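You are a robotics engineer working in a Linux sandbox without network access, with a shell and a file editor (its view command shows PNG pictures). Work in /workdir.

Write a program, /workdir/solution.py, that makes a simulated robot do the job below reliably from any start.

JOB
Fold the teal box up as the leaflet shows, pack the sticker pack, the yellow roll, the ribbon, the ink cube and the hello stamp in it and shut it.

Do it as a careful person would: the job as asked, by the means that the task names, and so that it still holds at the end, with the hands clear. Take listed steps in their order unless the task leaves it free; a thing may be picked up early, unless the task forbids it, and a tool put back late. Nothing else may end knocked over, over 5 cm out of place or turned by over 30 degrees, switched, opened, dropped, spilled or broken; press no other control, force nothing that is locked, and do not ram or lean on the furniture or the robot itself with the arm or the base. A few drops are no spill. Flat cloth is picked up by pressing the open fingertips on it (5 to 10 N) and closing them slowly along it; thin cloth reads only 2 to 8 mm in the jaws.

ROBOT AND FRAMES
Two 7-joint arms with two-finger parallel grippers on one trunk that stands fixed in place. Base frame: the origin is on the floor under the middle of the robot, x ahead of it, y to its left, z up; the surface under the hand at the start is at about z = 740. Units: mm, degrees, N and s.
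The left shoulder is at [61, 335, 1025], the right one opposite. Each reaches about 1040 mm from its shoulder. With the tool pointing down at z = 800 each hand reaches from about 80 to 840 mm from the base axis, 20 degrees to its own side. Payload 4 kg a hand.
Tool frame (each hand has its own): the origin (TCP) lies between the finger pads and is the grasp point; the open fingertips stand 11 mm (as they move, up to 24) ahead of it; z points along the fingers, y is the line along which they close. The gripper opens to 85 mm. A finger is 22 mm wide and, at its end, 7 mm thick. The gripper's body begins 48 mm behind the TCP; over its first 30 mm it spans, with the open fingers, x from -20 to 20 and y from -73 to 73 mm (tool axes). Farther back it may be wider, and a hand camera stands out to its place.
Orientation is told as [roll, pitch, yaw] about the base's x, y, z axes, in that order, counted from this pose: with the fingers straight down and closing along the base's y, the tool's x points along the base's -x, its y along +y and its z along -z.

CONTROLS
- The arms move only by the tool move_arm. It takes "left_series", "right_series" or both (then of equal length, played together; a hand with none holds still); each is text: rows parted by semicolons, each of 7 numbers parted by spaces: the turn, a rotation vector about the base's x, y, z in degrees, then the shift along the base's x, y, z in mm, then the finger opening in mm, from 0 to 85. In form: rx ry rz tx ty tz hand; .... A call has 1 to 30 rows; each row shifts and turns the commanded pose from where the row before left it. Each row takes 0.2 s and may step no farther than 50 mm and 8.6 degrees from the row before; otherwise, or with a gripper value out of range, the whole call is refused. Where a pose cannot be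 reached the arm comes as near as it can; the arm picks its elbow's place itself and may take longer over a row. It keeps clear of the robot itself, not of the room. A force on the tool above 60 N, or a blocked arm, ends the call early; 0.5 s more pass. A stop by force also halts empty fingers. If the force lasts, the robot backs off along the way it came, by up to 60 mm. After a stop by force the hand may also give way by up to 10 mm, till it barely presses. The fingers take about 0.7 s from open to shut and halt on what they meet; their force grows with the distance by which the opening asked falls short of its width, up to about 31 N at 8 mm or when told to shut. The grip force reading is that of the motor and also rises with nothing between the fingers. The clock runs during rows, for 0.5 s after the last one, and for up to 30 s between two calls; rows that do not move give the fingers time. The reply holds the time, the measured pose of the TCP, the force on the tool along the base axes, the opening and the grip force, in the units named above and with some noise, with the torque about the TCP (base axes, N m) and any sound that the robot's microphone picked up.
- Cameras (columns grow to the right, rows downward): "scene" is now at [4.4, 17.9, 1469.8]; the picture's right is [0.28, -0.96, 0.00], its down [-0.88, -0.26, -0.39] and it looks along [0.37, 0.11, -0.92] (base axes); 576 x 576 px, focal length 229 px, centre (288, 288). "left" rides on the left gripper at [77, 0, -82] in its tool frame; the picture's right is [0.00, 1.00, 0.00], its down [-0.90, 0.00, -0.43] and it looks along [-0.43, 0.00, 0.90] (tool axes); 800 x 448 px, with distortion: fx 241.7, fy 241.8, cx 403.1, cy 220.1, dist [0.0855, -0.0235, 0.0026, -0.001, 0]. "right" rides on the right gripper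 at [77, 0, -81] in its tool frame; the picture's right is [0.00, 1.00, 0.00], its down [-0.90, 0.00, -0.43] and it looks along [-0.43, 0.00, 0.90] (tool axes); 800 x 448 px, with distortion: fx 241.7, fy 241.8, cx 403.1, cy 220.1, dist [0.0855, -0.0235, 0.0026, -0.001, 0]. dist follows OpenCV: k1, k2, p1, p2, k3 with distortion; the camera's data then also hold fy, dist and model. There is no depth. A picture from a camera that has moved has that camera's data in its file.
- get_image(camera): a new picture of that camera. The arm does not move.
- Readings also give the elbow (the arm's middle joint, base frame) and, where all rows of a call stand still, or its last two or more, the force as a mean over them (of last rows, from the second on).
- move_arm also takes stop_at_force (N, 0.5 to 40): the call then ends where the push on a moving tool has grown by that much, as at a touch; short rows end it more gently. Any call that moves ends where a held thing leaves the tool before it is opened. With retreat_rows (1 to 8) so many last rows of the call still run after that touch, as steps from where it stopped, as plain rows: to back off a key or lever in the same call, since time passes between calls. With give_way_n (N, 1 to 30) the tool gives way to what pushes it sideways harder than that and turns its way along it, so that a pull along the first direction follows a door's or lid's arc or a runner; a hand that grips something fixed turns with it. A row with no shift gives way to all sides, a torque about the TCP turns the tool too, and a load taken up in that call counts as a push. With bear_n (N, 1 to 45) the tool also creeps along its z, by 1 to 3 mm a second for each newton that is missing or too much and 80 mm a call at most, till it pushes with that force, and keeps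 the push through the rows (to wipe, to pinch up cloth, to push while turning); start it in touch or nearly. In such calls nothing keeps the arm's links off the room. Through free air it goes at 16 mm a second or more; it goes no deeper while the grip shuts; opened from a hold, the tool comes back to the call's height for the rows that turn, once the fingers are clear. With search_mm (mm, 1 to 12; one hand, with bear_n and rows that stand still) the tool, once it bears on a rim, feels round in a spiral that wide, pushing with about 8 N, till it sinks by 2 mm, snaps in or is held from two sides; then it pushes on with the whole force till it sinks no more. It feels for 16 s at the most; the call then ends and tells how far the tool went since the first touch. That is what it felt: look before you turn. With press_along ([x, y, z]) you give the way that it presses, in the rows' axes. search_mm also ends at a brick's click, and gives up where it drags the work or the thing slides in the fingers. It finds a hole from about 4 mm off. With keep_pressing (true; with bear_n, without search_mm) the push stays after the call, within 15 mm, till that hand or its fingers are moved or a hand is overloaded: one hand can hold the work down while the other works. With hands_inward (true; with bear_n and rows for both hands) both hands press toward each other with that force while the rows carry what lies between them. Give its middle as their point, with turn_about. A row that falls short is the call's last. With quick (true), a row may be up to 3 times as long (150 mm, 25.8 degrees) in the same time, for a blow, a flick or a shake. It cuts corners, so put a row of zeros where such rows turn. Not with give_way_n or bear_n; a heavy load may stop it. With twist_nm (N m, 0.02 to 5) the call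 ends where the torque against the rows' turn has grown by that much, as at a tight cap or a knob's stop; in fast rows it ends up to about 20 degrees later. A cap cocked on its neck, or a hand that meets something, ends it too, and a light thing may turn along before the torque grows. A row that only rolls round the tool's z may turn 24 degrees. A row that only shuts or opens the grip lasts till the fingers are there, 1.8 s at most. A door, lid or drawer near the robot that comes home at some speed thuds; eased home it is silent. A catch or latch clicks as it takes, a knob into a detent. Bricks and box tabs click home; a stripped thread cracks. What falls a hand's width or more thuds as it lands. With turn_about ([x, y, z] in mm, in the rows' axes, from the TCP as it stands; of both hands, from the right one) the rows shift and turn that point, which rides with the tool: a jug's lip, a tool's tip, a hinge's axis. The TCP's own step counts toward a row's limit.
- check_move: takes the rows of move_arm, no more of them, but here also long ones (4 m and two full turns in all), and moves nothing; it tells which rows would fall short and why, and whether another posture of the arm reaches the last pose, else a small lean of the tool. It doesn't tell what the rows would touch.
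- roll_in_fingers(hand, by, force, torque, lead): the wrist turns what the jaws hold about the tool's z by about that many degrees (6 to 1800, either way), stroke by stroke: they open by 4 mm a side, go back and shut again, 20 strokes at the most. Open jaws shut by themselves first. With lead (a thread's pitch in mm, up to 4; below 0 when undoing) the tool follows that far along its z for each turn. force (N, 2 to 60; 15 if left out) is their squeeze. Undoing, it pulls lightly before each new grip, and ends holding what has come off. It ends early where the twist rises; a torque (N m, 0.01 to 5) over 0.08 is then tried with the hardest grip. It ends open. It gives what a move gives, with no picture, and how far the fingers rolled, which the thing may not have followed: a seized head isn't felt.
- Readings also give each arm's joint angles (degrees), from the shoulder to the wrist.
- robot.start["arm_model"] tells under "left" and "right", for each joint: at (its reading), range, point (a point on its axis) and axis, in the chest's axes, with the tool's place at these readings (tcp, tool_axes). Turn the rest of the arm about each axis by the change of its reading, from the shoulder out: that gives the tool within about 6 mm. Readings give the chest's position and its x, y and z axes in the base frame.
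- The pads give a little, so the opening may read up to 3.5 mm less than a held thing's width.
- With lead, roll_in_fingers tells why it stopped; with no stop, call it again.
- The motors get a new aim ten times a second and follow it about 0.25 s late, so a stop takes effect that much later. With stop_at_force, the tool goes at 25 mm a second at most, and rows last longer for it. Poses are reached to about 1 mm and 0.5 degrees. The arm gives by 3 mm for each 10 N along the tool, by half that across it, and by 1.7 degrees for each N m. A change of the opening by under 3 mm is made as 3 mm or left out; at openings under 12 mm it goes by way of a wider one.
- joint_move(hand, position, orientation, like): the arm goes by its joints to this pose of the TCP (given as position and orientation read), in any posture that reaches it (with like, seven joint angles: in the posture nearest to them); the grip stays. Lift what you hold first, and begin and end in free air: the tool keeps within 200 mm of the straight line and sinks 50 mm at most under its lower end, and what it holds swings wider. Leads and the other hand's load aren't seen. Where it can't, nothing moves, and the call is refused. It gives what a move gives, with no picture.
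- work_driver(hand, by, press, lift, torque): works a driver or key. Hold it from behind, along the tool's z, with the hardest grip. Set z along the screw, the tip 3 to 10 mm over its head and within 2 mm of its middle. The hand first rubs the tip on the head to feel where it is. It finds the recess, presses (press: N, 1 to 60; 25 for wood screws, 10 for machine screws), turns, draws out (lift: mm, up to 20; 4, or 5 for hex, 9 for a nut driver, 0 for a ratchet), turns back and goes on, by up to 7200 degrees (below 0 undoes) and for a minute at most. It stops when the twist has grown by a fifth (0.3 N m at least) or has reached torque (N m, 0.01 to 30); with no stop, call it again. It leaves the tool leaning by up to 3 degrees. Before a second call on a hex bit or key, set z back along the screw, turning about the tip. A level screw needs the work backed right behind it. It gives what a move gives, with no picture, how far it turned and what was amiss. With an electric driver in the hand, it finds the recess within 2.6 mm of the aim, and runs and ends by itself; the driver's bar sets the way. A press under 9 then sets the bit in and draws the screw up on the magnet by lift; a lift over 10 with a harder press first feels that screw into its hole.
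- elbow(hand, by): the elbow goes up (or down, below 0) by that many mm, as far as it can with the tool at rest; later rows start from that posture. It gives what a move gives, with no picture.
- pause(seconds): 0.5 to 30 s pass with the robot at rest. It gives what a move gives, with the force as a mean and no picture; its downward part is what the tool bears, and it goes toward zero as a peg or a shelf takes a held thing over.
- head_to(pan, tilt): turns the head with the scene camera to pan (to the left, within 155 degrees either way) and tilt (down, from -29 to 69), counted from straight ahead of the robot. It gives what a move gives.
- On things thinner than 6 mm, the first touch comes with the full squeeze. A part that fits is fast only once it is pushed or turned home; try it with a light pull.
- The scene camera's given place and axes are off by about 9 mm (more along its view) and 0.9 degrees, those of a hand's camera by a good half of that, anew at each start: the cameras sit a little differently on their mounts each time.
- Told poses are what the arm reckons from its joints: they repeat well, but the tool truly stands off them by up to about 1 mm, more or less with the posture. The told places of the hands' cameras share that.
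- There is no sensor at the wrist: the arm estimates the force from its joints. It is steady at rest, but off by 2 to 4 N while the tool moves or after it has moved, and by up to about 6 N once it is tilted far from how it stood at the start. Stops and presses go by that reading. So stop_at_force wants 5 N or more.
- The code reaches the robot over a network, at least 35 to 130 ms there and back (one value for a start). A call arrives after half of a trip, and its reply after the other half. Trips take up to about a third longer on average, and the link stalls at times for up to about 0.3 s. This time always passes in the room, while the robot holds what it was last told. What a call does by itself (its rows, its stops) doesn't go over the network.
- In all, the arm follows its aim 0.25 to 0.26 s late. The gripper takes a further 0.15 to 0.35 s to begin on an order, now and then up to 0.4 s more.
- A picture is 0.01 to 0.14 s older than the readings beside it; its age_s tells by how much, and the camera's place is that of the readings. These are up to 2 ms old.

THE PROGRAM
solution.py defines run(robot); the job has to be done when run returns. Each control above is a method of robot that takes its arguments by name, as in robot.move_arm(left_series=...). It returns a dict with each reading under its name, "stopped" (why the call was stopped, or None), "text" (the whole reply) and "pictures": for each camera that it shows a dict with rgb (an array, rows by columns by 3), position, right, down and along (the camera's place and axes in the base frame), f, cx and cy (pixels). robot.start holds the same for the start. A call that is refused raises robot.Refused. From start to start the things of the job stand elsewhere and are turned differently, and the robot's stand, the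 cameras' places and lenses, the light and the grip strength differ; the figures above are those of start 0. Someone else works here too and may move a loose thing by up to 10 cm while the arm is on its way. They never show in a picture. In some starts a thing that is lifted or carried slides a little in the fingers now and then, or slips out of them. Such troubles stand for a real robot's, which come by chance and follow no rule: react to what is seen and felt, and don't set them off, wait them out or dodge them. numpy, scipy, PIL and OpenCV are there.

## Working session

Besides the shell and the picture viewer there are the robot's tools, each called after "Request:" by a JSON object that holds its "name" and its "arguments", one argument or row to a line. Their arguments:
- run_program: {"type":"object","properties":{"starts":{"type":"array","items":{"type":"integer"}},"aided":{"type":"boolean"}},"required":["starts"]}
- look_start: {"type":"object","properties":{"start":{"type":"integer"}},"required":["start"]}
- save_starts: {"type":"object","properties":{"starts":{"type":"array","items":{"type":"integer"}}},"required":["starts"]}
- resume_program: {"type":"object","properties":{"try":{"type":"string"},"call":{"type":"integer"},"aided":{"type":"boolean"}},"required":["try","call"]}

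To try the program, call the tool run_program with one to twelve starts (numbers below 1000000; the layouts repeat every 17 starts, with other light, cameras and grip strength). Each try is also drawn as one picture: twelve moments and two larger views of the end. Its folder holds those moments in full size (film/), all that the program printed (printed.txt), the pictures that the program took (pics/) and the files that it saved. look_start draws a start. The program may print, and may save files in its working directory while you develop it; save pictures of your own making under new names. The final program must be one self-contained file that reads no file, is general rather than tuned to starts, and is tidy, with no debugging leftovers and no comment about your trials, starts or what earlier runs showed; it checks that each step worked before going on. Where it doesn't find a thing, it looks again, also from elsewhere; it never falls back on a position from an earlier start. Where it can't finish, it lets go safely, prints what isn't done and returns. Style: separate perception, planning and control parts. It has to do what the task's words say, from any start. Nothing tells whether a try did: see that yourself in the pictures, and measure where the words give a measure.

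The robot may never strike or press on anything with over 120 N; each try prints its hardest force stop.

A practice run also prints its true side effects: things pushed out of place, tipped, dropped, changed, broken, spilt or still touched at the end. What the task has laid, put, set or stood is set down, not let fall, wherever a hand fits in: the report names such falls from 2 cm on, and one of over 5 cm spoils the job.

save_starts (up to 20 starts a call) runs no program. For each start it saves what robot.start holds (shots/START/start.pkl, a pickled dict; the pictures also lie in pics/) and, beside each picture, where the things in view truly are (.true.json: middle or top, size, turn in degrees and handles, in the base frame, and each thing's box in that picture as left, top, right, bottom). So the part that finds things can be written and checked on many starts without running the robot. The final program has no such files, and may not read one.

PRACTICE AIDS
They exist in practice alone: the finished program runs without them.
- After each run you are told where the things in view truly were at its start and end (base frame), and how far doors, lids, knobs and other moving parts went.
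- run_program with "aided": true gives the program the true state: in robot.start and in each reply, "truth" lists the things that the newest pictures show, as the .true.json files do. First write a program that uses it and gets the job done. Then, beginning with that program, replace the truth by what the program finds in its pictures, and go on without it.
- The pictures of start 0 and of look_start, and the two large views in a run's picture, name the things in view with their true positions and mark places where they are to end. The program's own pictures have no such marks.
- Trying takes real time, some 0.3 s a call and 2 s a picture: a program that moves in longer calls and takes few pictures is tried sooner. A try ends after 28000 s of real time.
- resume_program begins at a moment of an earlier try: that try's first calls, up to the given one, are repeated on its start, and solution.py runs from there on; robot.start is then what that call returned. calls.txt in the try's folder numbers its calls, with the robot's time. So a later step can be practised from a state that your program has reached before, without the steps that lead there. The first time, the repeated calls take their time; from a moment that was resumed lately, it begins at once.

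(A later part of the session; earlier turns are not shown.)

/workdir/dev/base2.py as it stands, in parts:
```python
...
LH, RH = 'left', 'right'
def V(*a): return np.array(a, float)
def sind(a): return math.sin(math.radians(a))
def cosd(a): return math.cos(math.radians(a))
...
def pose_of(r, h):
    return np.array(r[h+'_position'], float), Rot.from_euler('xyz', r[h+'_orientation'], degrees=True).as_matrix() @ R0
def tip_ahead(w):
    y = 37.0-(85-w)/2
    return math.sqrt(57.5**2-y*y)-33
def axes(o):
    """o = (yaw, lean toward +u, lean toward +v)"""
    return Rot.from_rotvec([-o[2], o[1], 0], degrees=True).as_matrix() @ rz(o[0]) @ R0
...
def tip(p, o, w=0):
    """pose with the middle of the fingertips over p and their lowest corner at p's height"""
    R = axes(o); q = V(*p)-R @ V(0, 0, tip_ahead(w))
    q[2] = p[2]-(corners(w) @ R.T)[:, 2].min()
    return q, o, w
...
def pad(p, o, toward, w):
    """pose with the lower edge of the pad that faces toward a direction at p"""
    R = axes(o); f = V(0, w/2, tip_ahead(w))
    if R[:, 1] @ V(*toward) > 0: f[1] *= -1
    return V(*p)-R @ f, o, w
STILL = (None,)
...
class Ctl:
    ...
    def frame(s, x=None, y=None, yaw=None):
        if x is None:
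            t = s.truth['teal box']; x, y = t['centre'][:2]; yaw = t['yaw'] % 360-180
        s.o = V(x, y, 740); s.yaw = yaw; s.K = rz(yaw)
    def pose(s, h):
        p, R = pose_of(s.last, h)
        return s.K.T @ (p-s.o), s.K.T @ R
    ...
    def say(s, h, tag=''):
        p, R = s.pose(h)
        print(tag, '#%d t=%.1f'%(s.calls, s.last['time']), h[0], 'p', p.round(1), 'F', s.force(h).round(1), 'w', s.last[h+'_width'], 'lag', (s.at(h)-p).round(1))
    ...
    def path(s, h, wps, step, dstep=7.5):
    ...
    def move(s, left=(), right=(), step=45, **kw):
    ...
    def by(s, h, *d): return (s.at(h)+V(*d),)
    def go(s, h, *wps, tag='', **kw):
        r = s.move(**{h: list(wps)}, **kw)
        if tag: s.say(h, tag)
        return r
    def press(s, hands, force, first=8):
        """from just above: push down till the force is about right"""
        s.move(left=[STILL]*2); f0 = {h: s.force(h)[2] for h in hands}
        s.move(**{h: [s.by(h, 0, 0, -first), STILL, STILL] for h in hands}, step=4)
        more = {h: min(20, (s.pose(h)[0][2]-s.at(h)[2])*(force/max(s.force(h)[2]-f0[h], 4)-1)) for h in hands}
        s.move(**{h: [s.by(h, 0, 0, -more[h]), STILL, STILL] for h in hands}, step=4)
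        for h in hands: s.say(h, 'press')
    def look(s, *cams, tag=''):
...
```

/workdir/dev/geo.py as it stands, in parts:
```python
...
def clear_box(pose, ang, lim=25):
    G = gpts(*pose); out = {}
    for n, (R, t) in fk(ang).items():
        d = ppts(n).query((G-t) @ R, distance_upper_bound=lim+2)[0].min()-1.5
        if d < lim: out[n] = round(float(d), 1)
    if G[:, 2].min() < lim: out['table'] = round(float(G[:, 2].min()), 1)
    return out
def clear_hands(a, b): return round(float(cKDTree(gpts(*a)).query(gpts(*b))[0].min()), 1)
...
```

View /workdir/pics/l.png

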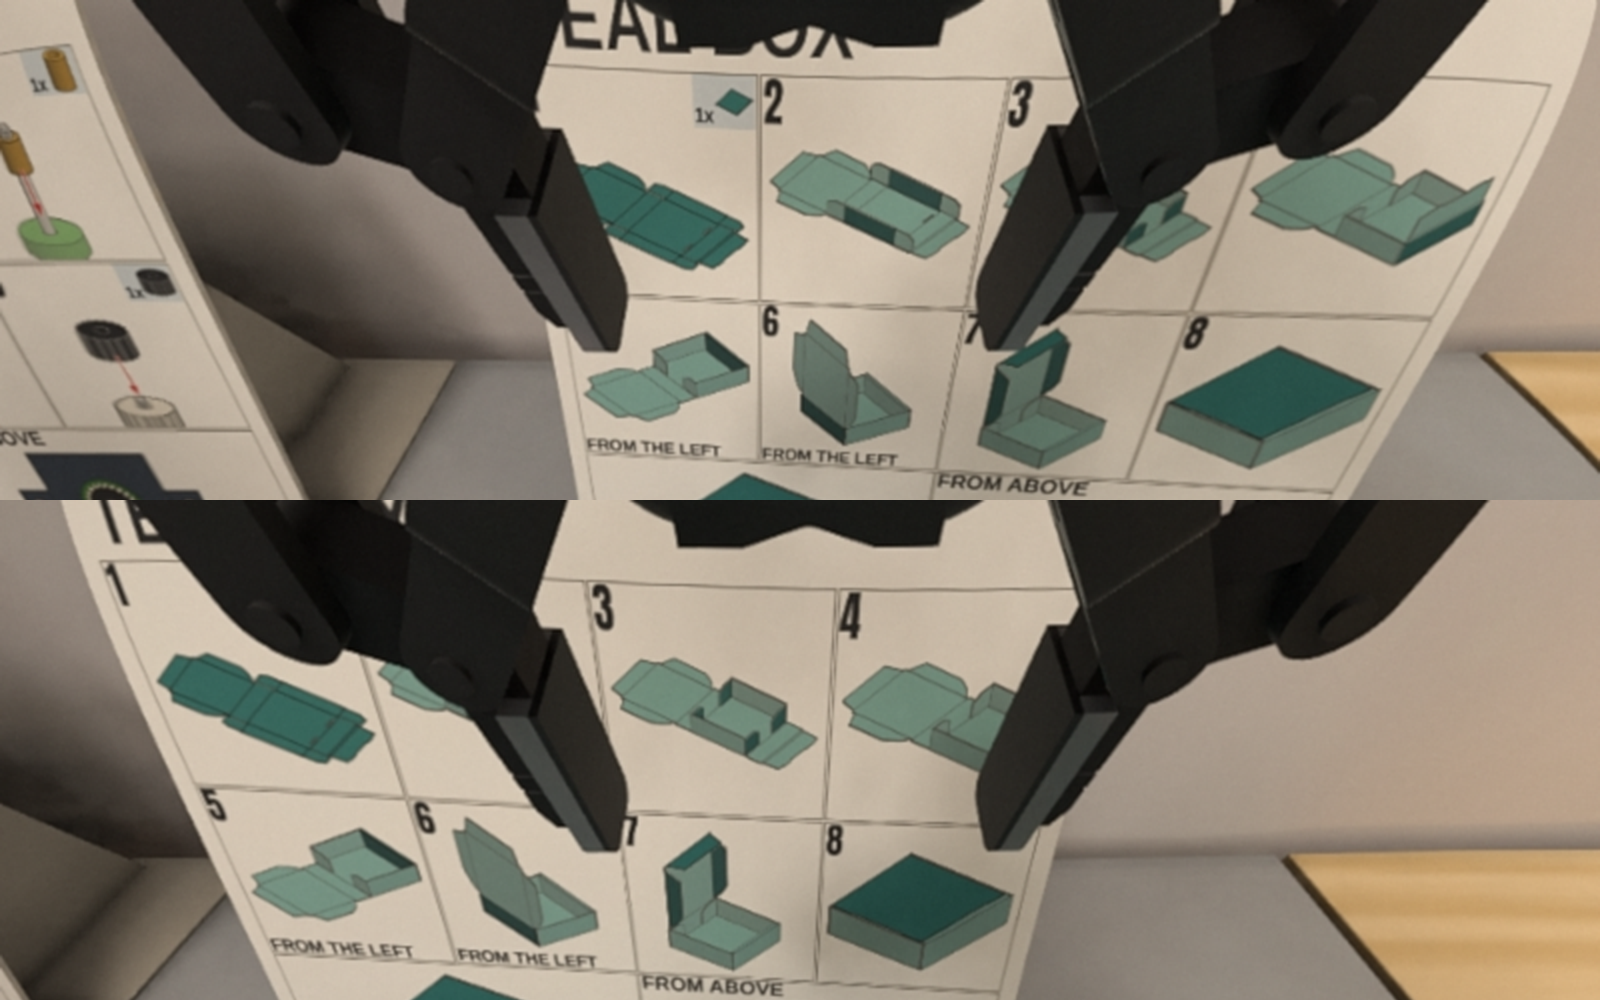

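View /workdir/runs/025_start14/film.png

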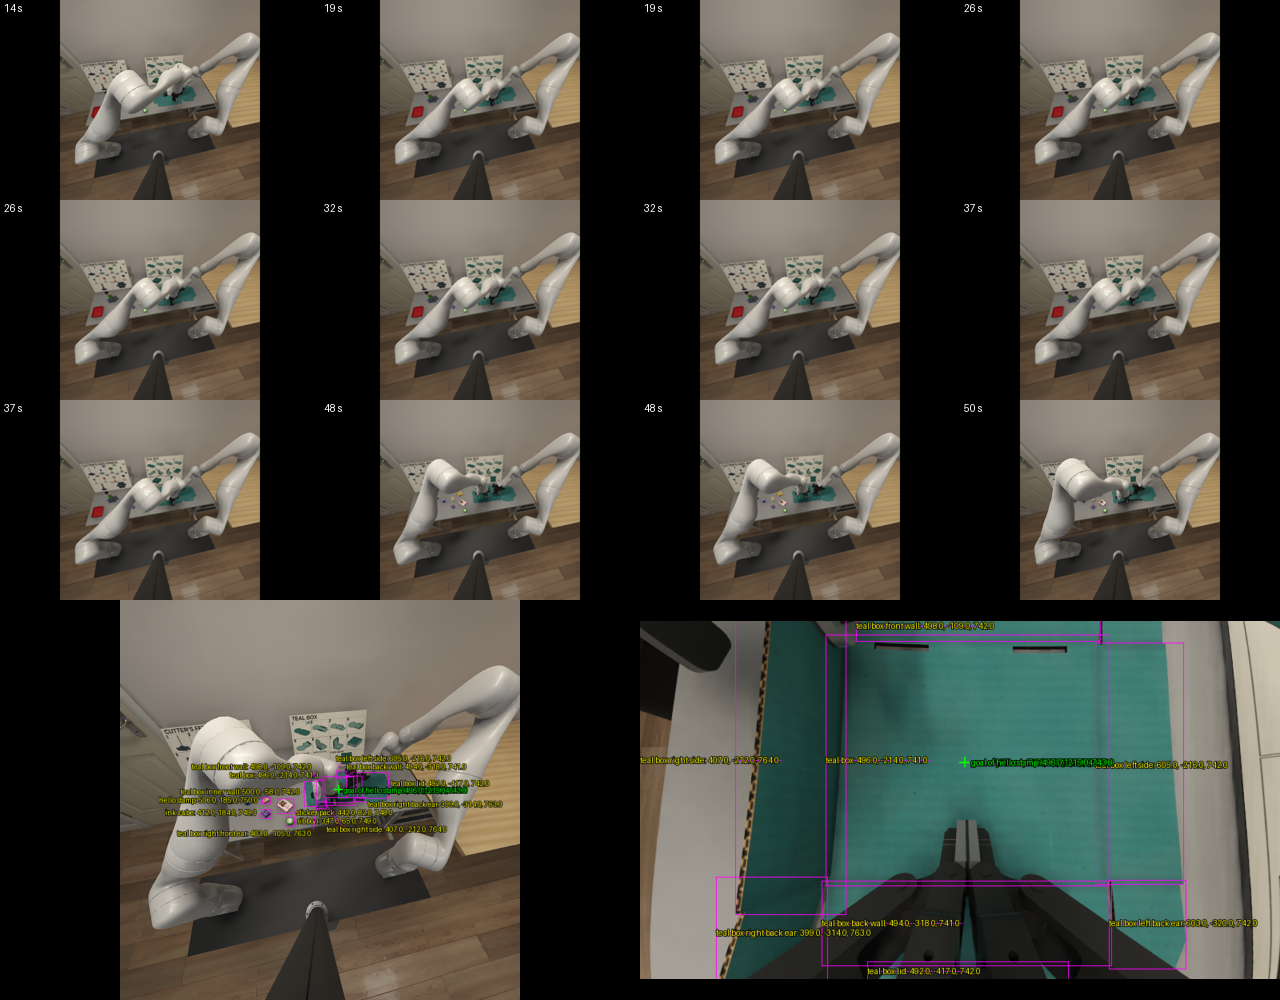

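```bash
cd /workdir; cat > dev/steps.py <<'EOF'
def other(h): return LH if h == RH else RH
def hover(P, z): return (V(P[0][0], P[0][1], z), *P[1:])
def holder(h, u, v, yaw=None, lean=30):
    return tip((u,v,4), (-90 if yaw is None else yaw,0,-lean) if h == RH else (90 if yaw is None else yaw,0,lean))
def hold(c, h, P, force=36):
    c.go(h, hover(P,45), P)
    c.press((h,), force)
def unhold(c, h, z=110):
    c.go(h, (V(*c.at(h)[:2], 35),), step=8)
    c.go(h, (V(*c.at(h)[:2], z),))
class Fold:
    """a panel that lies flat: hinge point, outward direction, length; worked by hand h"""
    def __init__(s, h, hinge, out, length, yaw, along=(0,0,0), lean=0, lean0=0):
        s.h, s.hinge, s.out, s.len, s.yaw, s.along, s.lean, s.lean0 = h, V(*hinge, 0), V(*out, 0), length, yaw, V(*along), lean, lean0
    def at(s, d, z, lean=12, k=0):
        side = s.along/max(np.linalg.norm(s.along), 1e-9)
        l = lean*s.out+(s.lean0+(s.lean-s.lean0)*k)*side
        o = (s.yaw, l[0], l[1])
        P = pad(s.hinge+s.out*d+s.along*k+V(0,0,z), o, -s.out, 60)
        P[0][2] += 11*abs(sind(s.lean0+(s.lean-s.lean0)*k))
        return P
    def arc(s, a):
        r = s.len-7
        return s.at(r*cosd(a)+2*sind(a), 1.5+r*sind(a)-2*cosd(a), k=min(1, max(0, (a-60)/50)))
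def settle(c, h, *wps):
    c.go(h, *wps, STILL, STILL)
    print('settle', h, (c.at(h)-c.pose(h)[0]).round(1))
    c.cmd[h] = (pose_of(c.last, h)[0], c.cmd[h][1])
def crack(c, f, push=16):
    h, n, g = f.h, f.len, other(f.h)
    settle(c, h, f.at(n+6, 12, 6))
    c.go(h, f.at(n+6, -2, 6), f.at(n-4, -2, 6), step=4)
    c.move(**{h: [f.at(n-push, -2, 6), STILL, STILL], g: [c.by(g, *(8*f.out))]}, step=3); c.say(h, 'push')
    def P(a, r, lead): return f.at(r*cosd(a)-lead*sind(a), 0.6+r*sind(a)+lead*cosd(a), 6)
    c.go(h, *[P(a, n-push, 4) for a in (0,4,8,12,16,20,24,28,32,36,40)], STILL, STILL, step=3, tag='lift')
    c.move(**{h: [f.at(n*cosd(60)-5, n*sind(60)-5), STILL, STILL], g: [c.by(g, *(-8*f.out))]}, step=2); c.say(h, '60')
def swing(c, f, top, wait=15):
    h, n = f.h, f.len
    c.go(h, *[f.arc(a) for a in range(70, top, 8)], f.arc(top), *[STILL]*wait, tag='over')
    c.look(other(h), tag='held')
    c.go(h, *[f.arc(a) for a in range(top-12, 99, -12)], f.at(8, n-5, k=1), f.at(22, n-3, k=1), step=12)
    c.look(other(h), tag='rest')
def shift(c, h, x, y):
    p = c.at(h); o = c.cmd[h][1]; o = (o[0]-c.yaw, *(c.K[:2,:2].T @ o[1:]))
    c.frame(x, y, 0)
    c.go(h, (p, o), STILL, step=20)
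    c.go(h, (None, None, 40), STILL)
def finger_points(w=0):
    t = tip_ahead(w)
    return np.array([(x, y*(w/2+7), t-d) for x in (-11, 11) for y in (-1, 1) for d in range(0, 38, 2)]
                    + [(x, y*(w/2+13.5), t-d) for x in (-7.5, 7.5) for y in (-1, 1) for d in range(6, 38, 2)])
class Ear:
    def __init__(s, h, su, sv, o, z=26):
        s.h, s.su, s.sv, s.o, s.z = h, su, sv, o, z
        s.hinge = V(86*su, 77.5 if sv > 0 else -79, 0); s.r = 38 if sv > 0 else 32
    def at(s, a, gap=0):
        d = V(-s.su*sind(a), s.sv*cosd(a), 0); n = V(-s.su*cosd(a), -s.sv*sind(a), 0)
        p, o, w = tip(s.hinge+s.r*d+V(0,0,s.z), s.o)
        P = p+finger_points() @ axes(o).T; P = P[P[:, 2] < 45]
        return p-n*(((P-s.hinge) @ n).max()+1.5+gap), o, w
def fold_ear(c, e, top, wait=10):
    h = e.h
    S = e.at(-20, 8)
    c.go(h, hover(S, 90), S)
    c.go(h, *[e.at(a) for a in range(-15, top, 15)], e.at(top), *[STILL]*wait, tag='ear')
    c.look(other(h), tag='held')
    E = e.at(72, 4)
    c.go(h, *[e.at(a) for a in range(top-15, 75, -15)], E, hover(E, 90))
EOF
cat > dev/e7.py <<'EOF'
def run(robot):
    c = Ctl(robot); c.frame()
    near = Fold(LH, (-86,0), (-1,0), 45, 270, (0,30,0), 15)
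    far = Fold(RH, (86,0), (1,0), 45, -270, (0,-30,0), 15)
    H = holder(RH, 0, -50)
    c.move(left=[hover(near.at(51,0,3), 150)], right=[hover(H, 200), hover(H, 100)])
    hold(c, RH, H)
    c.look(RH); c.frame()
    crack(c, near)
    swing(c, near, 172)
    G = tip((-86,20,15), (270,0,10), 45)
    c.go(LH, hover(near.at(30,42,k=1), 85), hover(G, 85), G)
    c.move(left=[(None, None, 0), STILL, STILL], right=[(V(*c.at(RH)[:2], 35),), (V(*c.at(RH)[:2], 110),)], step=25)
    c.say(LH, 'pinch')
    c.move(right=[(V(0,-170,150), (-180,0,-15))])
    shift(c, LH, 410, -230)
    H = holder(LH, 0, 45)
    c.go(LH, c.by(LH,0,0,70))
    c.move(left=[(V(-40,140,150), (180,0,15), 0), hover(H, 100)], right=[(V(100,-100,150), (-270,0,0)), hover(far.at(51,0,3), 100)])
    hold(c, LH, H)
    c.look(LH); c.frame()
    crack(c, far)
    swing(c, far, 172)
    c.go(RH, hover(far.at(30,42,k=1), 90))
    c.frame()
    fold_ear(c, Ear(RH, 1, -1, (-270, 0, -15)), 145)
    fold_ear(c, Ear(RH, -1, -1, (-270, 15, -15)), 145)
    c.look(LH, RH, tag='ears')
EOF
cat dev/base2.py dev/steps.py dev/e7.py > solution.py; cat > /tmp/chk.py <<'EOF'
import sys; sys.path.insert(0,'/workdir/dev')
exec(open('/workdir/dev/base2.py').read()); exec(open('/workdir/dev/steps.py').read())
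import geo
def G(P): return (P[0], axes(P[1]), P[2])
H = holder(LH,0,45)
for e,n in ((Ear(RH,1,-1,(-270,0,-15)),'farB'),(Ear(RH,-1,-1,(-270,15,-15)),'nearB'),(Ear(RH,-1,-1,(-180,15,-15)),'nearB')):
    for a in (-20,45,90,145):
        print(n,a,e.at(a)[0].round(),geo.clear_hands(G(H),G(e.at(a))),geo.clear_box(G(e.at(a)),{'near':90,'far':90,n:a}))
H = holder(RH,0,-30)
print(geo.clear_box(G(H),{'near':90,'far':90,'nearB':90,'farB':90}))
for e,n in ((Ear(LH,1,1,(180,-10,20)),'farF'),(Ear(LH,-1,1,(180,0,15)),'nearF'),(Ear(LH,1,1,(270,-10,20)),'farF'),(Ear(LH,-1,1,(270,0,15)),'nearF')):
    for a in (-20,45,90,145):
        print(n,a,e.at(a)[0].round(),geo.clear_hands(G(H),G(e.at(a))),geo.clear_box(G(e.at(a)),{'near':90,'far':90,n:a}))
EOF
python3 /tmp/chk.py
```

```text
farB -20 [ 114. -109.   52.] 107.7 {'far': 21.8, 'farB': 0.2}
farB 45 [  74. -119.   52.] 96.0 {'far': 21.7, 'farB': 0.1, 'back': 23.0, 'lid': 23.3}
farB 90 [ 54. -97.  52.] 70.8 {'far': 18.1, 'farB': 0.0, 'back': 23.0}
farB 145 [ 55. -68.  52.] 42.2 {'base': 23.0, 'far': 16.3, 'farB': 0.2, 'back': 24.4}
nearB -20 [-112. -108.   53.] 91.1 {'near': 22.1, 'nearB': -0.1}
nearB 45 [ -69. -119.   53.] 91.3 {'near': 22.8, 'nearB': 0.0, 'back': 23.0, 'lid': 23.2}
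nearB 90 [-48. -98.  53.] 69.6 {'near': 20.4, 'nearB': 0.1, 'back': 23.0}
nearB 145 [-50. -67.  53.] 39.1 {'base': 23.0, 'near': 16.3, 'nearB': 0.0, 'back': 24.9}
nearB -20 [-110. -108.   53.] 88.1 {'near': 21.3, 'nearB': 0.1}
nearB 45 [ -69. -119.   53.] 84.6 {'near': 22.2, 'nearB': 0.0, 'back': 23.0, 'lid': 24.1}
nearB 90 [-48. -98.  53.] 63.5 {'near': 21.2, 'nearB': 0.1, 'back': 23.0}
nearB 145 [-50. -67.  53.] 33.6 {'base': 23.0, 'near': 17.2, 'nearB': 0.0}
{'base': 1.1, 'farB': 11.4, 'nearB': 10.6, 'table': 4.0}
farF -20 [113. 115.  53.] 92.2 {'farF': 0.3}
farF 45 [ 66. 124.  53.] 81.0 {'farF': 0.1, 'front': 23.0, 'top': 23.5}
farF 90 [44. 98. 53.] 55.3 {'farF': 0.0, 'front': 23.0}
farF 145 [49. 63. 53.] 21.6 {'base': 23.0, 'far': 20.6, 'farF': 0.1}
nearF -20 [-114.  114.   51.] 97.0 {'nearF': 0.0}
nearF 45 [-70. 121.  51.] 76.7 {'nearF': 0.2, 'front': 23.0, 'top': 23.5}
nearF 90 [-48.  97.  51.] 47.8 {'nearF': 0.0, 'front': 23.0}
nearF 145 [-52.  61.  51.] 19.1 {'base': 23.0, 'near': 21.1, 'nearF': 0.0}
farF -20 [115. 114.  53.] 96.8 {'farF': 0.3}
farF 45 [ 66. 124.  53.] 89.4 {'farF': 0.3, 'front': 23.0, 'top': 23.0, 'inner': 24.3}
farF 90 [44. 98. 53.] 63.4 {'farF': 0.1, 'front': 23.0}
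farF 145 [49. 63. 53.] 28.2 {'base': 23.0, 'far': 19.3, 'farF': 0.2}
nearF -20 [-116.  113.   52.] 101.1 {'nearF': 0.4}
nearF 45 [-70. 121.  52.] 83.1 {'nearF': 0.1, 'front': 23.0, 'top': 23.0, 'inner': 24.2}
nearF 90 [-48.  96.  52.] 53.7 {'near': 24.0, 'nearF': 0.2, 'front': 23.0}
nearF 145 [-51.  62.  52.] 20.7 {'base': 23.0, 'near': 19.8, 'nearF': 0.1}
```

Request:
{"name": "run_program", "arguments": {
  "starts": [14],
  "aided": true
}}

```text
start 14: the program ran to its end; ended at 99 s after 48 calls; force stops 0; side effects: order is still touched; picture: runs/026_start14/film.png
truly, at the start (base frame, mm): teal box middle [493.0, -213.0, 741.0], turned 179.0 degrees; sticker pack middle [442.0, 82.0, 748.0], turned -137.0 degrees; teal box inside top [493.0, -215.0, 743.0], turned 179.0 degrees; yellow roll middle [559.0, 100.0, 751.0], turned 87.0 degrees; ribbon middle [347.0, 65.0, 749.0], turned 105.0 degrees; ink cube middle [412.0, 184.0, 749.0], turned 37.0 degrees; hello stamp middle [506.0, 185.0, 750.0], turned -159.0 degrees; black thumb nut middle [550.0, 400.0, 867.0], turned -90.0 degrees; white drive gear middle [550.0, 400.0, 853.0], turned -90.0 degrees; orange collar middle [550.0, 400.0, 841.0], turned -90.0 degrees; new roller middle [500.0, 280.0, 754.0], turned -90.0 degrees; ball bearing middle [550.0, 400.0, 829.0], turned -90.0 degrees; brass sleeve middle [550.0, 400.0, 815.0], turned -90.0 degrees; green guide wheel middle [550.0, 400.0, 801.0], turned -90.0 degrees; worn roller middle [550.0, 400.0, 782.0], turned -90.0 degrees; teal box front wall middle [494.0, -109.0, 741.0], turned to -0.0 degrees (shut 90.0, open 0.0)
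truly, at the end (base frame, mm): teal box middle [440.0, -203.0, 741.0], turned -169.0 degrees; sticker pack middle [442.0, 82.0, 748.0], turned -137.0 degrees; teal box inside top [441.0, -205.0, 743.0], turned -169.0 degrees; yellow roll middle [559.0, 100.0, 751.0], turned 87.0 degrees; ribbon middle [347.0, 65.0, 749.0], turned 105.0 degrees; ink cube middle [412.0, 184.0, 749.0], turned 37.0 degrees; hello stamp middle [506.0, 185.0, 750.0], turned -159.0 degrees; teal box front wall middle [420.0, -101.0, 742.0], turned to 0.1 degrees (shut 90.0, open 0.0); teal box right side middle [334.0, -224.0, 748.0], turned to 16.5 degrees (shut 90.0, open 0.0); teal box right back ear middle [355.0, -326.0, 748.0], turned to 0.1 degrees (shut 90.0, open 0.0); teal box back wall middle [461.0, -305.0, 741.0], turned to 0.1 degrees (shut 90.0, open 0.0); teal box wall top middle [415.0, -75.0, 742.0], turned to -0.0 degrees (shut 90.0, open 0.0); teal box right front ear middle [313.0, -120.0, 748.0], turned to -0.0 degrees (shut 90.0, open 0.0); teal box inner wall middle [410.0, -51.0, 742.0], turned to -0.0 degrees (shut 90.0, open 0.0); teal box left side middle [545.0, -182.0, 751.0], turned to 25.0 degrees (shut 90.0, open 0.0); teal box right lid wing middle [384.0, -425.0, 742.0], turned to 0.1 degrees (shut 90.0, open 0.0)
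truly, parts that move: teal box front wall turns from 90 (shut) to 0 (open) degrees: -0 at the start, -0 to 0.1 on the way, 0.1 at the end; teal box back wall turns from 90 (shut) to 0 (open) degrees: -0 at the start, -0 to 0.3 on the way, 0.1 at the end; teal box right back ear turns from 90 (shut) to 0 (open) degrees: 0 at the start, 0 to 0.1 on the way, 0.1 at the end; teal box left back ear turns from 90 (shut) to 0 (open) degrees: 0 at the start, 0 to 0.2 on the way, 0.2 at the end; teal box right side turns from 90 (shut) to 0 (open) degrees: 0 at the start, 0 to 49.2 on the way, 16.5 at the end; teal box left side turns from 90 (shut) to 0 (open) degrees: 0 at the start, 0 to 54.4 on the way, 25 at the end; teal box lid turns from 90 (shut) to 0 (open) degrees: 0 at the start, -0.3 to 0 on the way, -0 at the end; teal box right front ear turns from 90 (shut) to 0 (open) degrees: -0 at the start, -0 to -0 on the way, -0 at the end
press #6 t=13.8 r p [ -0.1 -62.8  28.2] F [-6.  -4.2 33.9] w 0.0 lag [  0.1   0.7 -15.7]
LOOK #7 16s  box=493,-213,741/179/0
settle left [-0.2 -0.9 -1.9]
push #10 t=19.9 l p [-100.7   -1.6   21.1] F [-17.3   3.9   7.4] w 63.2 lag [13.5  1.6 -1. ]
lift #11 t=23.5 l p [-92.2  -1.3  43.8] F [-17.7   5.    4.5] w 63.2 lag [14.4  1.3  0.6]
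60 #12 t=26.1 l p [-85.4  -1.1  58.8] F [-8.9  2.1  2. ] w 62.0 lag [7.3 1.1 0. ]
over #13 t=32.5 l p [-22.7  35.7  35.4] F [-0.8 -0.4 -0.2] w 60.0 lag [-0.5 -0.   0.3]
LOOK #14 45s held box=496,-214,741/179/0 Nside=21.2
LOOK #16 50s rest box=496,-214,741/179/0 Nside=21.2
pinch #18 t=38.6 l p [-85.   23.8  38.1] F [-0.2  0.3 -0.8] w 0.0 lag [-1.  -0.   0.4]
press #27 t=58.7 l p [ 1.1 55.  28.5] F [-8.9 12.7 40.5] w 0.0 lag [ -1.1   2.1 -25.5]
LOOK #28 81s  box=439,-200,741/-169/0 Nside=16.5
settle right [ 0.1  0.5 -0. ]
push #31 t=64.5 r p [100.4  -1.7  24.4] F [19.3 -0.5 -0.7] w 63.6 lag [-13.3   1.7  -4.3]
lift #32 t=68.2 r p [88.8 -2.2 50.8] F [12.2 -2.1  2.3] w 63.2 lag [-11.    2.2  -6.4]
60 #33 t=70.8 r p [83.6 -1.7 62.1] F [ 7.  -1.5 -0.5] w 62.0 lag [-5.5  1.7 -3.3]
over #34 t=77.2 r p [ 23.4 -35.6  35.4] F [-1.1  0.  -1. ] w 60.4 lag [-0.2 -0.1  0.3]
LOOK #35 105s held box=440,-202,741/-169/0 Fside=25.0 Nside=16.5
LOOK #37 109s rest box=440,-202,741/-169/0 Fside=25.0 Nside=16.5
ear #40 t=87.7 r p [ 55.2 -68.4  52.1] F [-0.5 -2.2 -2. ] w 0.0 lag [-0.5  0.2  0.2]
LOOK #41 121s held box=440,-203,741/-169/0 Fside=25.0 Nside=16.5
ear #44 t=96.5 r p [-49.6 -67.2  52.8] F [-2.9 -1.9 -2.4] w 0.0 lag [-0.6  0.3  0.4]
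LOOK #45 134s held box=440,-203,741/-169/0 Fside=25.0 Nside=16.5
LOOK #48 140s ears box=440,-203,741/-169/0 Fside=25.0 Nside=16.5
```

```bash
cd /workdir; python3 - <<'EOF'
s=open('dev/steps.py').read()
a=s.index("    c.move(**{h: [f.at(n*cosd(60)-5"); b=s.index("def swing")
s=s[:a]+'''    c.go(h, P(30, n-push+4, 2), P(22, n-push+5, 0), P(16, n-push+6, -1), P(16, n+4, 0), f.at(n+5, 2.5), step=4)
    c.go(h, f.at(n-8, 2.5), *[f.at(n*cosd(a)-8, max(2.8, n*sind(a)-7)) for a in (15,20,25,32,40,50,60)], step=5)
    c.move(**{h: [STILL, STILL], g: [c.by(g, *(-8*f.out))]}); c.say(h, '60')
'''+s[b:]
s=s.replace("r = s.len-7","r = s.len-8")
s=s.replace("c.go(h, *[P(a, n-push, 4) for a in (0,4,8,12,16,20,24,28,32,36,40)], STILL, STILL, step=3, tag='lift')","lead = 1.5-2.5*f.out[0]\n    c.go(h, *[P(a, n-push, lead) for a in (0,4,8,12,16,20,24,28,32,36,40)], STILL, STILL, step=3, tag='lift')")
s=s.replace("P(30, n-push+4, 2), P(22, n-push+5, 0), P(16, n-push+6, -1)","P(30, n-push+4, lead-2), P(22, n-push+5, lead/2-2), P(16, n-push+6, lead/2-3)")
open('dev/steps.py','w').write(s)
EOF
cat dev/base2.py dev/steps.py dev/e7.py > solution.py
```

```text
(no output)
```

Request:
{"name": "run_program", "arguments": {
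  "starts": [14],
  "aided": true
}}

```text
start 14: the program ran to its end; ended at 111 s after 52 calls; force stops 0; side effects: order is still touched; picture: runs/027_start14/film.png
truly, at the start (base frame, mm): teal box middle [493.0, -213.0, 741.0], turned 179.0 degrees; sticker pack middle [442.0, 82.0, 748.0], turned -137.0 degrees; teal box inside top [493.0, -215.0, 743.0], turned 179.0 degrees; yellow roll middle [559.0, 100.0, 751.0], turned 87.0 degrees; ribbon middle [347.0, 65.0, 749.0], turned 105.0 degrees; ink cube middle [412.0, 184.0, 749.0], turned 37.0 degrees; hello stamp middle [506.0, 185.0, 750.0], turned -159.0 degrees; black thumb nut middle [550.0, 400.0, 867.0], turned -90.0 degrees; white drive gear middle [550.0, 400.0, 853.0], turned -90.0 degrees; orange collar middle [550.0, 400.0, 841.0], turned -90.0 degrees; new roller middle [500.0, 280.0, 754.0], turned -90.0 degrees; ball bearing middle [550.0, 400.0, 829.0], turned -90.0 degrees; brass sleeve middle [550.0, 400.0, 815.0], turned -90.0 degrees; green guide wheel middle [550.0, 400.0, 801.0], turned -90.0 degrees; worn roller middle [550.0, 400.0, 782.0], turned -90.0 degrees; teal box front wall middle [494.0, -109.0, 741.0], turned to -0.0 degrees (shut 90.0, open 0.0)
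truly, at the end (base frame, mm): teal box middle [412.0, -235.0, 741.0], turned 178.0 degrees; sticker pack middle [442.0, 82.0, 748.0], turned -137.0 degrees; teal box inside top [412.0, -237.0, 743.0], turned 178.0 degrees; yellow roll middle [559.0, 100.0, 751.0], turned 87.0 degrees; ribbon middle [347.0, 65.0, 749.0], turned 105.0 degrees; ink cube middle [412.0, 184.0, 749.0], turned 37.0 degrees; hello stamp middle [506.0, 185.0, 750.0], turned -159.0 degrees; teal box front wall middle [416.0, -131.0, 742.0], turned to 0.2 degrees (shut 90.0, open 0.0); teal box right back ear middle [344.0, -317.0, 768.0], turned to 75.5 degrees (shut 90.0, open 0.0); teal box wall top middle [416.0, -105.0, 742.0], turned to -0.0 degrees (shut 90.0, open 0.0); teal box inner wall middle [417.0, -79.0, 742.0], turned to -0.0 degrees (shut 90.0, open 0.0); teal box back wall middle [409.0, -339.0, 741.0], turned to 0.0 degrees (shut 90.0, open 0.0); teal box right side middle [322.0, -232.0, 764.0], turned to 80.7 degrees (shut 90.0, open 0.0); teal box left side middle [502.0, -238.0, 764.0], turned to 80.8 degrees (shut 90.0, open 0.0); teal box right front ear middle [312.0, -129.0, 761.0], turned to -28.9 degrees (shut 90.0, open 0.0); teal box left front ear middle [518.0, -135.0, 762.0], turned to -27.1 degrees (shut 90.0, open 0.0)
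truly, parts that move: teal box front wall turns from 90 (shut) to 0 (open) degrees: -0 at the start, -0 to 0.2 on the way, 0.2 at the end; teal box back wall turns from 90 (shut) to 0 (open) degrees: -0 at the start, -0.1 to 0.4 on the way, 0 at the end; teal box right back ear turns from 90 (shut) to 0 (open) degrees: 0 at the start, -63 to 135.4 on the way, 75.5 at the end; teal box left back ear turns from 90 (shut) to 0 (open) degrees: 0 at the start, -58.7 to 133.5 on the way, 73.4 at the end; teal box right side turns from 90 (shut) to 0 (open) degrees: 0 at the start, 0 to 156.3 on the way, 80.7 at the end; teal box left side turns from 90 (shut) to 0 (open) degrees: 0 at the start, 0 to 155 on the way, 80.8 at the end; teal box right front ear turns from 90 (shut) to 0 (open) degrees: -0 at the start, -63 to -0 on the way, -28.9 at the end; teal box lid turns from 90 (shut) to 0 (open) degrees: 0 at the start, -0.4 to 0.1 on the way, 0.1 at the end
press #6 t=13.7 r p [ -0.1 -63.1  28.1] F [-6.5 -5.2 35.2] w 0.0 lag [  0.1   1.  -16.2]
LOOK #7 17s  box=493,-213,741/179/0
settle left [-0.  -0.8 -1.8]
push #10 t=19.8 l p [-100.3   -1.7   21.2] F [-18.4   4.4   7.9] w 63.2 lag [13.1  1.7 -1.1]
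lift #11 t=23.4 l p [-92.1  -1.1  43.4] F [-18.    4.7   5.7] w 63.6 lag [14.3  1.1  1. ]
60 #14 t=31.5 l p [-78.9  -1.   57.2] F [-5.6  1.   1.5] w 61.2 lag [ 3.8  1.  -0.4]
over #15 t=37.9 l p [-25.5  33.2  42.5] F [-4.1  2.3  9.4] w 61.6 lag [ 1.3  2.5 -6.9]
LOOK #16 62s held box=496,-213,741/178/0 Nbe=-63.0 Nfe=-63.0 Nside=156.3
LOOK #18 69s rest box=496,-213,741/178/0 Nbe=-29.0 Nfe=-29.0 Nside=85.5
pinch #20 t=44.6 l p [-85.3  23.9  38. ] F [ 0.5  0.3 -0.2] w 2.8 lag [-0.7 -0.1  0.5]
press #29 t=64.4 l p [ 0.6 55.3 28.5] F [-6.9  9.2 33.6] w 0.0 lag [ -0.6   1.8 -20.5]
LOOK #30 100s  box=412,-231,741/180/0 Nfe=-29.0 Nside=85.5
settle right [ 0.4  0.4 -0.1]
push #33 t=69.8 r p [100.4  -1.7  24.2] F [17.5 -2.  -3.6] w 62.8 lag [-13.2   1.7  -4.1]
lift #34 t=73.0 r p [92.4 -2.3 46. ] F [14.5 -4.4 -0.6] w 62.8 lag [-11.4   2.3  -5.5]
60 #37 t=80.9 r p [78.4 -0.1 58.2] F [ 4.7 -2.4 -0.3] w 60.8 lag [-3.3  0.1 -1.4]
over #38 t=87.3 r p [ 29.4 -34.2  41.5] F [5.1 2.9 9.8] w 61.6 lag [-5.2 -1.5 -5.9]
LOOK #39 134s held box=412,-235,741/178/0 Fbe=-58.7 Ffe=-58.7 Fside=155.0 Nfe=-28.9 Nside=85.5
LOOK #41 139s rest box=412,-235,741/178/0 Fbe=-27.5 Ffe=-27.4 Fside=85.2 Nfe=-28.9 Nside=85.5
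ear #44 t=97.9 r p [ 54.8 -68.3  52.8] F [-0.6 -3.5 -1.2] w 0.0 lag [-0.1  0.2 -0.5]
LOOK #45 152s held box=412,-235,741/178/0 Fbe=133.5 Ffe=-27.1 Fside=83.1 Nfe=-28.9 Nside=85.5
ear #48 t=108.4 r p [-49.  -67.   53.2] F [ 2.4 -2.4 -2.1] w 0.0 lag [-1.2  0.1 -0. ]
LOOK #49 167s held box=412,-235,741/178/0 Ffe=-27.1 Fside=80.8 Nbe=135.4 Nfe=-28.9 Nside=83.4
LOOK #52 174s ears box=412,-235,741/178/0 Ffe=-27.1 Fside=80.8 Nbe=75.5 Nfe=-28.9 Nside=80.7
```

```bash
cd /workdir; cat >> dev/steps.py <<'EOF'
def chain(a, t, s, off=1.5):
    """(v, z) on the outer face of the inner wall, s from its hinge"""
    e = lambda x: V(cosd(x), sind(x))
    return V(81, 1.5)+45.5*e(a)+7*e(a+t)+s*e(a+2*t)+off*e(a+2*t-90)
def outer(v, z, lean, w=60, u=0): return pad(V(u, v, z), (180, 0, lean), (0, -1, 0), w)
def inner(v, z, lean, w, u=0): return pad(V(u, v, z), (180, 0, lean), (0, 1, 0), w)
EOF
cat > /tmp/chk.py <<'EOF'
import sys; sys.path.insert(0,'/workdir/dev')
exec(open('/workdir/dev/base2.py').read()); exec(open('/workdir/dev/steps.py').read())
import geo
def G(P): return (P[0], axes(P[1]), P[2])
A={'near':82,'far':82,'nearB':80,'farB':80}
for H in (holder(RH,0,-30),holder(RH,0,-40,-180),holder(RH,0,-45,-180,25)):
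  print('H',geo.clear_box(G(H),A))
  for e,n in ((Ear(LH,1,1,(270,-10,20)),'farF'),(Ear(LH,-1,1,(270,0,15)),'nearF')):
    print(n,geo.clear_hands(G(H),G(e.at(160))),geo.clear_box(G(e.at(160)),{**A,n:150}))
  for a,t in ((60,17),(90,25),(90,35)):
    P=outer(*chain(a,t,30),12); print('outer',a,t,chain(a,t,30).round(),geo.clear_hands(G(H),G(P)),geo.clear_box(G(P),{**A,'nearF':85,'farF':85,'front':a,'top':t,'inner':t}))
  for a,t,l,w in ((70,20,20,45),(85,35,20,45),(88,50,20,45),(90,60,10,36),(90,70,0,30)):
    P=inner(*chain(a,t,24),l,w); print('inner',a,t,chain(a,t,24).round(),geo.clear_hands(G(H),G(P)),geo.clear_box(G(P),{**A,'nearF':85,'farF':85,'front':a,'top':t,'inner':t}))
EOF
python3 /tmp/chk.py
```

```text
H {'base': 1.1, 'farB': 14.2, 'nearB': 13.6, 'table': 4.0}
farF 20.6 {'base': 23.0, 'far': 17.2, 'farF': -1.0}
nearF 17.8 {'base': 23.0, 'near': 17.4, 'nearF': -1.2}
outer 60 17 [105.  78.] 14.3 {'inner': -0.0}
outer 90 25 [56. 74.] 0.3 {'top': 23.8, 'inner': 0.0}
outer 90 35 [49. 64.] 0.2 {'top': 19.3, 'inner': -0.0}
inner 70 20 [90. 74.] 63.5 {'top': 23.5, 'inner': -1.4}
inner 85 35 [60. 64.] 32.7 {'front': 16.4, 'top': 16.3, 'inner': -0.5}
inner 88 50 [53. 50.] 27.1 {'farF': 22.9, 'nearF': 22.9, 'front': 12.0, 'top': 15.1, 'inner': -0.0}
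inner 90 60 [53. 40.] 14.0 {'farF': 19.9, 'nearF': 19.9, 'front': 6.4, 'top': 8.6, 'inner': -0.0}
inner 90 70 [58. 32.] 2.1 {'farF': 19.4, 'nearF': 19.4, 'front': 5.4, 'top': 5.3, 'inner': 0.0}
H {'base': 1.0, 'farB': 22.6, 'nearB': 22.4, 'back': 23.5, 'table': 4.0}
farF 70.2 {'base': 23.0, 'far': 17.2, 'farF': -1.0}
nearF 64.6 {'base': 23.0, 'near': 17.4, 'nearF': -1.2}
outer 60 17 [105.  78.] 65.3 {'inner': -0.0}
outer 90 25 [56. 74.] 20.1 {'top': 23.8, 'inner': 0.0}
outer 90 35 [49. 64.] 8.9 {'top': 19.3, 'inner': -0.0}
inner 70 20 [90. 74.] 112.1 {'top': 23.5, 'inner': -1.4}
inner 85 35 [60. 64.] 81.3 {'front': 16.4, 'top': 16.3, 'inner': -0.5}
inner 88 50 [53. 50.] 71.6 {'farF': 22.9, 'nearF': 22.9, 'front': 12.0, 'top': 15.1, 'inner': -0.0}
inner 90 60 [53. 40.] 52.5 {'farF': 19.9, 'nearF': 19.9, 'front': 6.4, 'top': 8.6, 'inner': -0.0}
inner 90 70 [58. 32.] 38.8 {'farF': 19.4, 'nearF': 19.4, 'front': 5.4, 'top': 5.3, 'inner': 0.0}
H {'base': 1.0, 'farB': 24.6, 'nearB': 24.4, 'back': 19.9, 'table': 4.0}
farF 66.1 {'base': 23.0, 'far': 17.2, 'farF': -1.0}
nearF 60.9 {'base': 23.0, 'near': 17.4, 'nearF': -1.2}
outer 60 17 [105.  78.] 61.0 {'inner': -0.0}
outer 90 25 [56. 74.] 17.5 {'top': 23.8, 'inner': 0.0}
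outer 90 35 [49. 64.] 6.5 {'top': 19.3, 'inner': -0.0}
inner 70 20 [90. 74.] 107.7 {'top': 23.5, 'inner': -1.4}
inner 85 35 [60. 64.] 76.9 {'front': 16.4, 'top': 16.3, 'inner': -0.5}
inner 88 50 [53. 50.] 67.2 {'farF': 22.9, 'nearF': 22.9, 'front': 12.0, 'top': 15.1, 'inner': -0.0}
inner 90 60 [53. 40.] 48.1 {'farF': 19.9, 'nearF': 19.9, 'front': 6.4, 'top': 8.6, 'inner': -0.0}
inner 90 70 [58. 32.] 33.9 {'farF': 19.4, 'nearF': 19.4, 'front': 5.4, 'top': 5.3, 'inner': 0.0}
```

```bash
cd /workdir; cat >> dev/steps.py <<'EOF'
def end_of(a, t, push, drop=0):
    e = chain(a, t, 41.5); d = e-V(81, 1.5); d /= np.linalg.norm(d)
    return e-push*d-V(0, drop)
def front_up(c, look=False):
    h, g = LH, RH
    settle(c, h, outer(182, 60, 6), outer(182, 12, 6))
    c.go(h, outer(182, -2, 6), outer(172, -2, 6), step=4)
    c.go(h, outer(164, -2, 6), STILL, STILL, step=3, tag='push')
    for a, t, push in ((1,2,11), (4,5,10), (8,8,9), (16,12,8), (24,14,6), (30,15,5)):
        c.go(h, outer(*end_of(a, t, push, -1), 6), *[STILL]*2*look, step=4, tag='lift%d' % a)
        if look and a in (8, 30): c.look(g)
    c.go(h, *[outer(*end_of(a, t, push, 1), 6) for a, t, push in ((24,12,4), (18,8,4), (13,3,3), (12,0,1), (11,0,-6))], outer(180, 4, 12), step=8)
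    if look: c.look(g)
    c.go(h, outer(168, 4, 12), *[outer(*end_of(a, t, push, drop), 12) for a, t, push, drop in ((10,3,7,11), (16,7,7,11), (24,11,6,11), (32,13,5,11), (40,15,4,11))], *[STILL]*2*look, step=6, tag='40')
    if look: c.look(g)
    c.go(h, *[outer(*chain(a, t, 28), 12) for a, t in ((50,17), (60,18), (70,20), (80,22), (90,24))], *[STILL]*8, step=8, tag='90')
    if look: c.look(g)
    c.go(h, *[outer(*chain(a, t, 28), 12) for a, t in ((75,18), (60,12), (45,4), (35,0))], step=12)
    if look: c.look(g)
EOF
cat > dev/e8.py <<'EOF'
def run(robot):
    c = Ctl(robot); c.frame(412, -235, -2)
    H = holder(RH, 0, -45, -180)
    c.go(LH, (V(*c.at(LH)[:2], 60),), step=8)
    e = Ear(LH, 1, 1, (180,-10,20))
    c.move(left=[(V(*c.at(LH)[:2], 110),), hover(e.at(-32, 8), 110)], right=[hover(H, 110)])
    hold(c, RH, H, 30)
    c.look(RH); c.frame()
    fold_ear(c, e, 160, 15)
    fold_ear(c, Ear(LH, -1, 1, (180, 0, 15)), 160, 15)
    c.go(LH, hover(outer(182, 60, 6), 100))
    c.look(RH); c.frame()
    front_up(c, True)
EOF
sed -i 's/S = e.at(-20, 8)/S = e.at(-32, 6)/; s/for a in range(-15, top, 15)\]/for a in range(-20, top, 15)]/' dev/steps.py
cat dev/base2.py dev/steps.py dev/e8.py > solution.py
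```

```text
(no output)
```

Request:
{"name": "resume_program", "arguments": {
  "try": "027_start14",
  "call": 52,
  "aided": true
}}

```text
start 14: the program ran to its end; ended at 175 s after 36 calls; force stops 0; side effects: order is still touched; picture: runs/028_start14/film.png
truly, at the start (base frame, mm): teal box middle [493.0, -213.0, 741.0], turned 179.0 degrees; sticker pack middle [442.0, 82.0, 748.0], turned -137.0 degrees; teal box inside top [493.0, -215.0, 743.0], turned 179.0 degrees; yellow roll middle [559.0, 100.0, 751.0], turned 87.0 degrees; ribbon middle [347.0, 65.0, 749.0], turned 105.0 degrees; ink cube middle [412.0, 184.0, 749.0], turned 37.0 degrees; hello stamp middle [506.0, 185.0, 750.0], turned -159.0 degrees; black thumb nut middle [550.0, 400.0, 867.0], turned -90.0 degrees; white drive gear middle [550.0, 400.0, 853.0], turned -90.0 degrees; orange collar middle [550.0, 400.0, 841.0], turned -90.0 degrees; new roller middle [500.0, 280.0, 754.0], turned -90.0 degrees; ball bearing middle [550.0, 400.0, 829.0], turned -90.0 degrees; brass sleeve middle [550.0, 400.0, 815.0], turned -90.0 degrees; green guide wheel middle [550.0, 400.0, 801.0], turned -90.0 degrees; worn roller middle [550.0, 400.0, 782.0], turned -90.0 degrees; teal box front wall middle [494.0, -109.0, 741.0], turned to -0.0 degrees (shut 90.0, open 0.0)
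truly, at the end (base frame, mm): teal box middle [411.0, -232.0, 741.0], turned 179.0 degrees; sticker pack middle [442.0, 82.0, 748.0], turned -137.0 degrees; teal box inside top [411.0, -234.0, 743.0], turned 179.0 degrees; yellow roll middle [559.0, 100.0, 751.0], turned 87.0 degrees; ribbon middle [347.0, 65.0, 749.0], turned 105.0 degrees; ink cube middle [412.0, 184.0, 749.0], turned 37.0 degrees; hello stamp middle [506.0, 185.0, 750.0], turned -159.0 degrees; teal box inner wall middle [413.0, -107.0, 798.0], turned to 1.4 degrees (shut 90.0, open 0.0); teal box wall top middle [413.0, -115.0, 774.0], turned to 30.0 degrees (shut 90.0, open 0.0); teal box back wall middle [409.0, -337.0, 741.0], turned to 0.3 degrees (shut 90.0, open 0.0); teal box front wall middle [413.0, -133.0, 756.0], turned to 39.8 degrees (shut 90.0, open 0.0); teal box left back ear middle [475.0, -319.0, 768.0], turned to 73.3 degrees (shut 90.0, open 0.0); teal box right back ear middle [344.0, -316.0, 767.0], turned to 75.4 degrees (shut 90.0, open 0.0); teal box left front ear middle [475.0, -152.0, 768.0], turned to 83.0 degrees (shut 90.0, open 0.0); teal box right front ear middle [351.0, -153.0, 768.0], turned to 89.9 degrees (shut 90.0, open 0.0); teal box left side middle [501.0, -234.0, 764.0], turned to 80.5 degrees (shut 90.0, open 0.0)
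truly, parts that move: teal box front wall turns from 90 (shut) to 0 (open) degrees: -0 at the start, -0 to 78.3 on the way, 39.8 at the end; teal box back wall turns from 90 (shut) to 0 (open) degrees: -0 at the start, -0.1 to 0.4 on the way, 0.3 at the end; teal box right back ear turns from 90 (shut) to 0 (open) degrees: 0 at the start, -63 to 135.4 on the way, 75.4 at the end; teal box left back ear turns from 90 (shut) to 0 (open) degrees: 0 at the start, -58.7 to 133.5 on the way, 73.3 at the end; teal box right side turns from 90 (shut) to 0 (open) degrees: 0 at the start, 0 to 156.3 on the way, 82.2 at the end; teal box left side turns from 90 (shut) to 0 (open) degrees: 0 at the start, 0 to 155 on the way, 80.5 at the end; teal box right front ear turns from 90 (shut) to 0 (open) degrees: -0 at the start, -63 to 158.8 on the way, 89.9 at the end; teal box lid turns from 90 (shut) to 0 (open) degrees: 0 at the start, -0.4 to 0.1 on the way, -0.1 at the end
press #6 t=121.0 r p [  0.6 -56.9  23.7] F [-3.1 -3.  24.6] w 0.0 lag [-0.6 -0.2 -9.2]
LOOK #7 228s  box=410,-230,741/179/0 Fbe=73.3 Ffe=-27.1 Fside=80.8 Nbe=75.5 Nside=80.7
ear #9 t=128.5 l p [53.6 59.5 32.9] F [-1.9  0.6 -0.1] w 0.0 lag [ 2.5 -4.8 19.8]
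LOOK #10 242s held box=410,-230,741/179/0 Fbe=73.3 Ffe=147.2 Fside=80.6 Nbe=75.4 Nside=80.7
ear #13 t=139.5 l p [-61.6  57.7  30.5] F [0.2 0.6 0.6] w 0.0 lag [ 1.9 -4.8 20.7]
LOOK #14 260s held box=410,-230,741/179/0 Fbe=73.3 Fside=80.6 Nbe=75.4 Nfe=158.8 Nside=82.2
LOOK #17 267s  box=410,-230,741/179/0 Fbe=73.3 Fside=80.6 Nbe=75.4 Nfe=89.9 Nside=82.2
settle left [ 1.9 -6.6 13.3]
push #20 t=148.6 l p [  2.1 144.6  20.7] F [-3.2 19.1 21.2] w 64.8 lag [-2.1 -8.4 -0.6]
lift1 #21 t=150.0 l p [  2.  145.   21.4] F [-0.9 16.  10. ] w 63.6 lag [-2.  -8.8  6. ]
lift4 #22 t=151.6 l p [  1.3 143.9  24.6] F [-0.3 13.5  0.7] w 62.4 lag [-1.3 -7.8 11.4]
lift8 #23 t=153.3 l p [  1.3 141.7  35.4] F [ 0.4 14.3  2.2] w 62.8 lag [-1.3 -7.  10.6]
LOOK #24 286s  box=411,-232,741/179/0 front=1.1 inner=7.4 Fbe=73.3 Ffe=82.9 Fside=80.6 Nbe=75.4 Nfe=89.9 top=7.6
lift16 #25 t=155.4 l p [  1.3 134.5  53.9] F [-1.  11.4  2.9] w 62.4 lag [-1.3 -5.9  8.4]
lift24 #26 t=157.2 l p [ -0.3 120.5  67.9] F [ 0.4 -0.2  0.3] w 60.4 lag [0.3 1.6 7.7]
lift30 #27 t=159.0 l p [  0.  113.8  76.5] F [-0.5  0.3  0.5] w 60.4 lag [-0.   2.1  7.5]
LOOK #28 299s  box=411,-233,741/179/0 inner=-1.5 Fbe=73.3 Ffe=82.9 Fside=80.6 Nbe=75.4 Nfe=89.9 top=8.4
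LOOK #30 306s  box=411,-233,741/179/0 inner=-1.5 Fbe=73.3 Ffe=82.9 Fside=80.6 Nbe=75.4 Nfe=89.9 top=8.4
40 #31 t=166.1 l p [  1.2 108.7  77.3] F [ 0.4  3.7 -0.8] w 61.2 lag [-1.2 -1.   8.3]
LOOK #32 318s  box=411,-233,741/179/0 front=20.6 inner=12.0 Fbe=73.3 Ffe=82.9 Fside=80.6 Nbe=75.4 Nfe=89.9 top=41.4
90 #33 t=170.6 l p [ 1.  31.  92.9] F [-0.2  1.3  3.9] w 60.8 lag [-1.   1.9  5.2]
LOOK #34 328s  box=411,-232,741/179/0 front=78.3 inner=10.9 Fbe=73.3 Ffe=87.0 Fside=80.5 Nbe=75.4 Nfe=89.9 top=58.7
LOOK #36 337s  box=411,-232,741/179/0 front=39.8 inner=1.4 Fbe=73.3 Ffe=83.0 Fside=80.5 Nbe=75.4 Nfe=89.9 top=30.0
```

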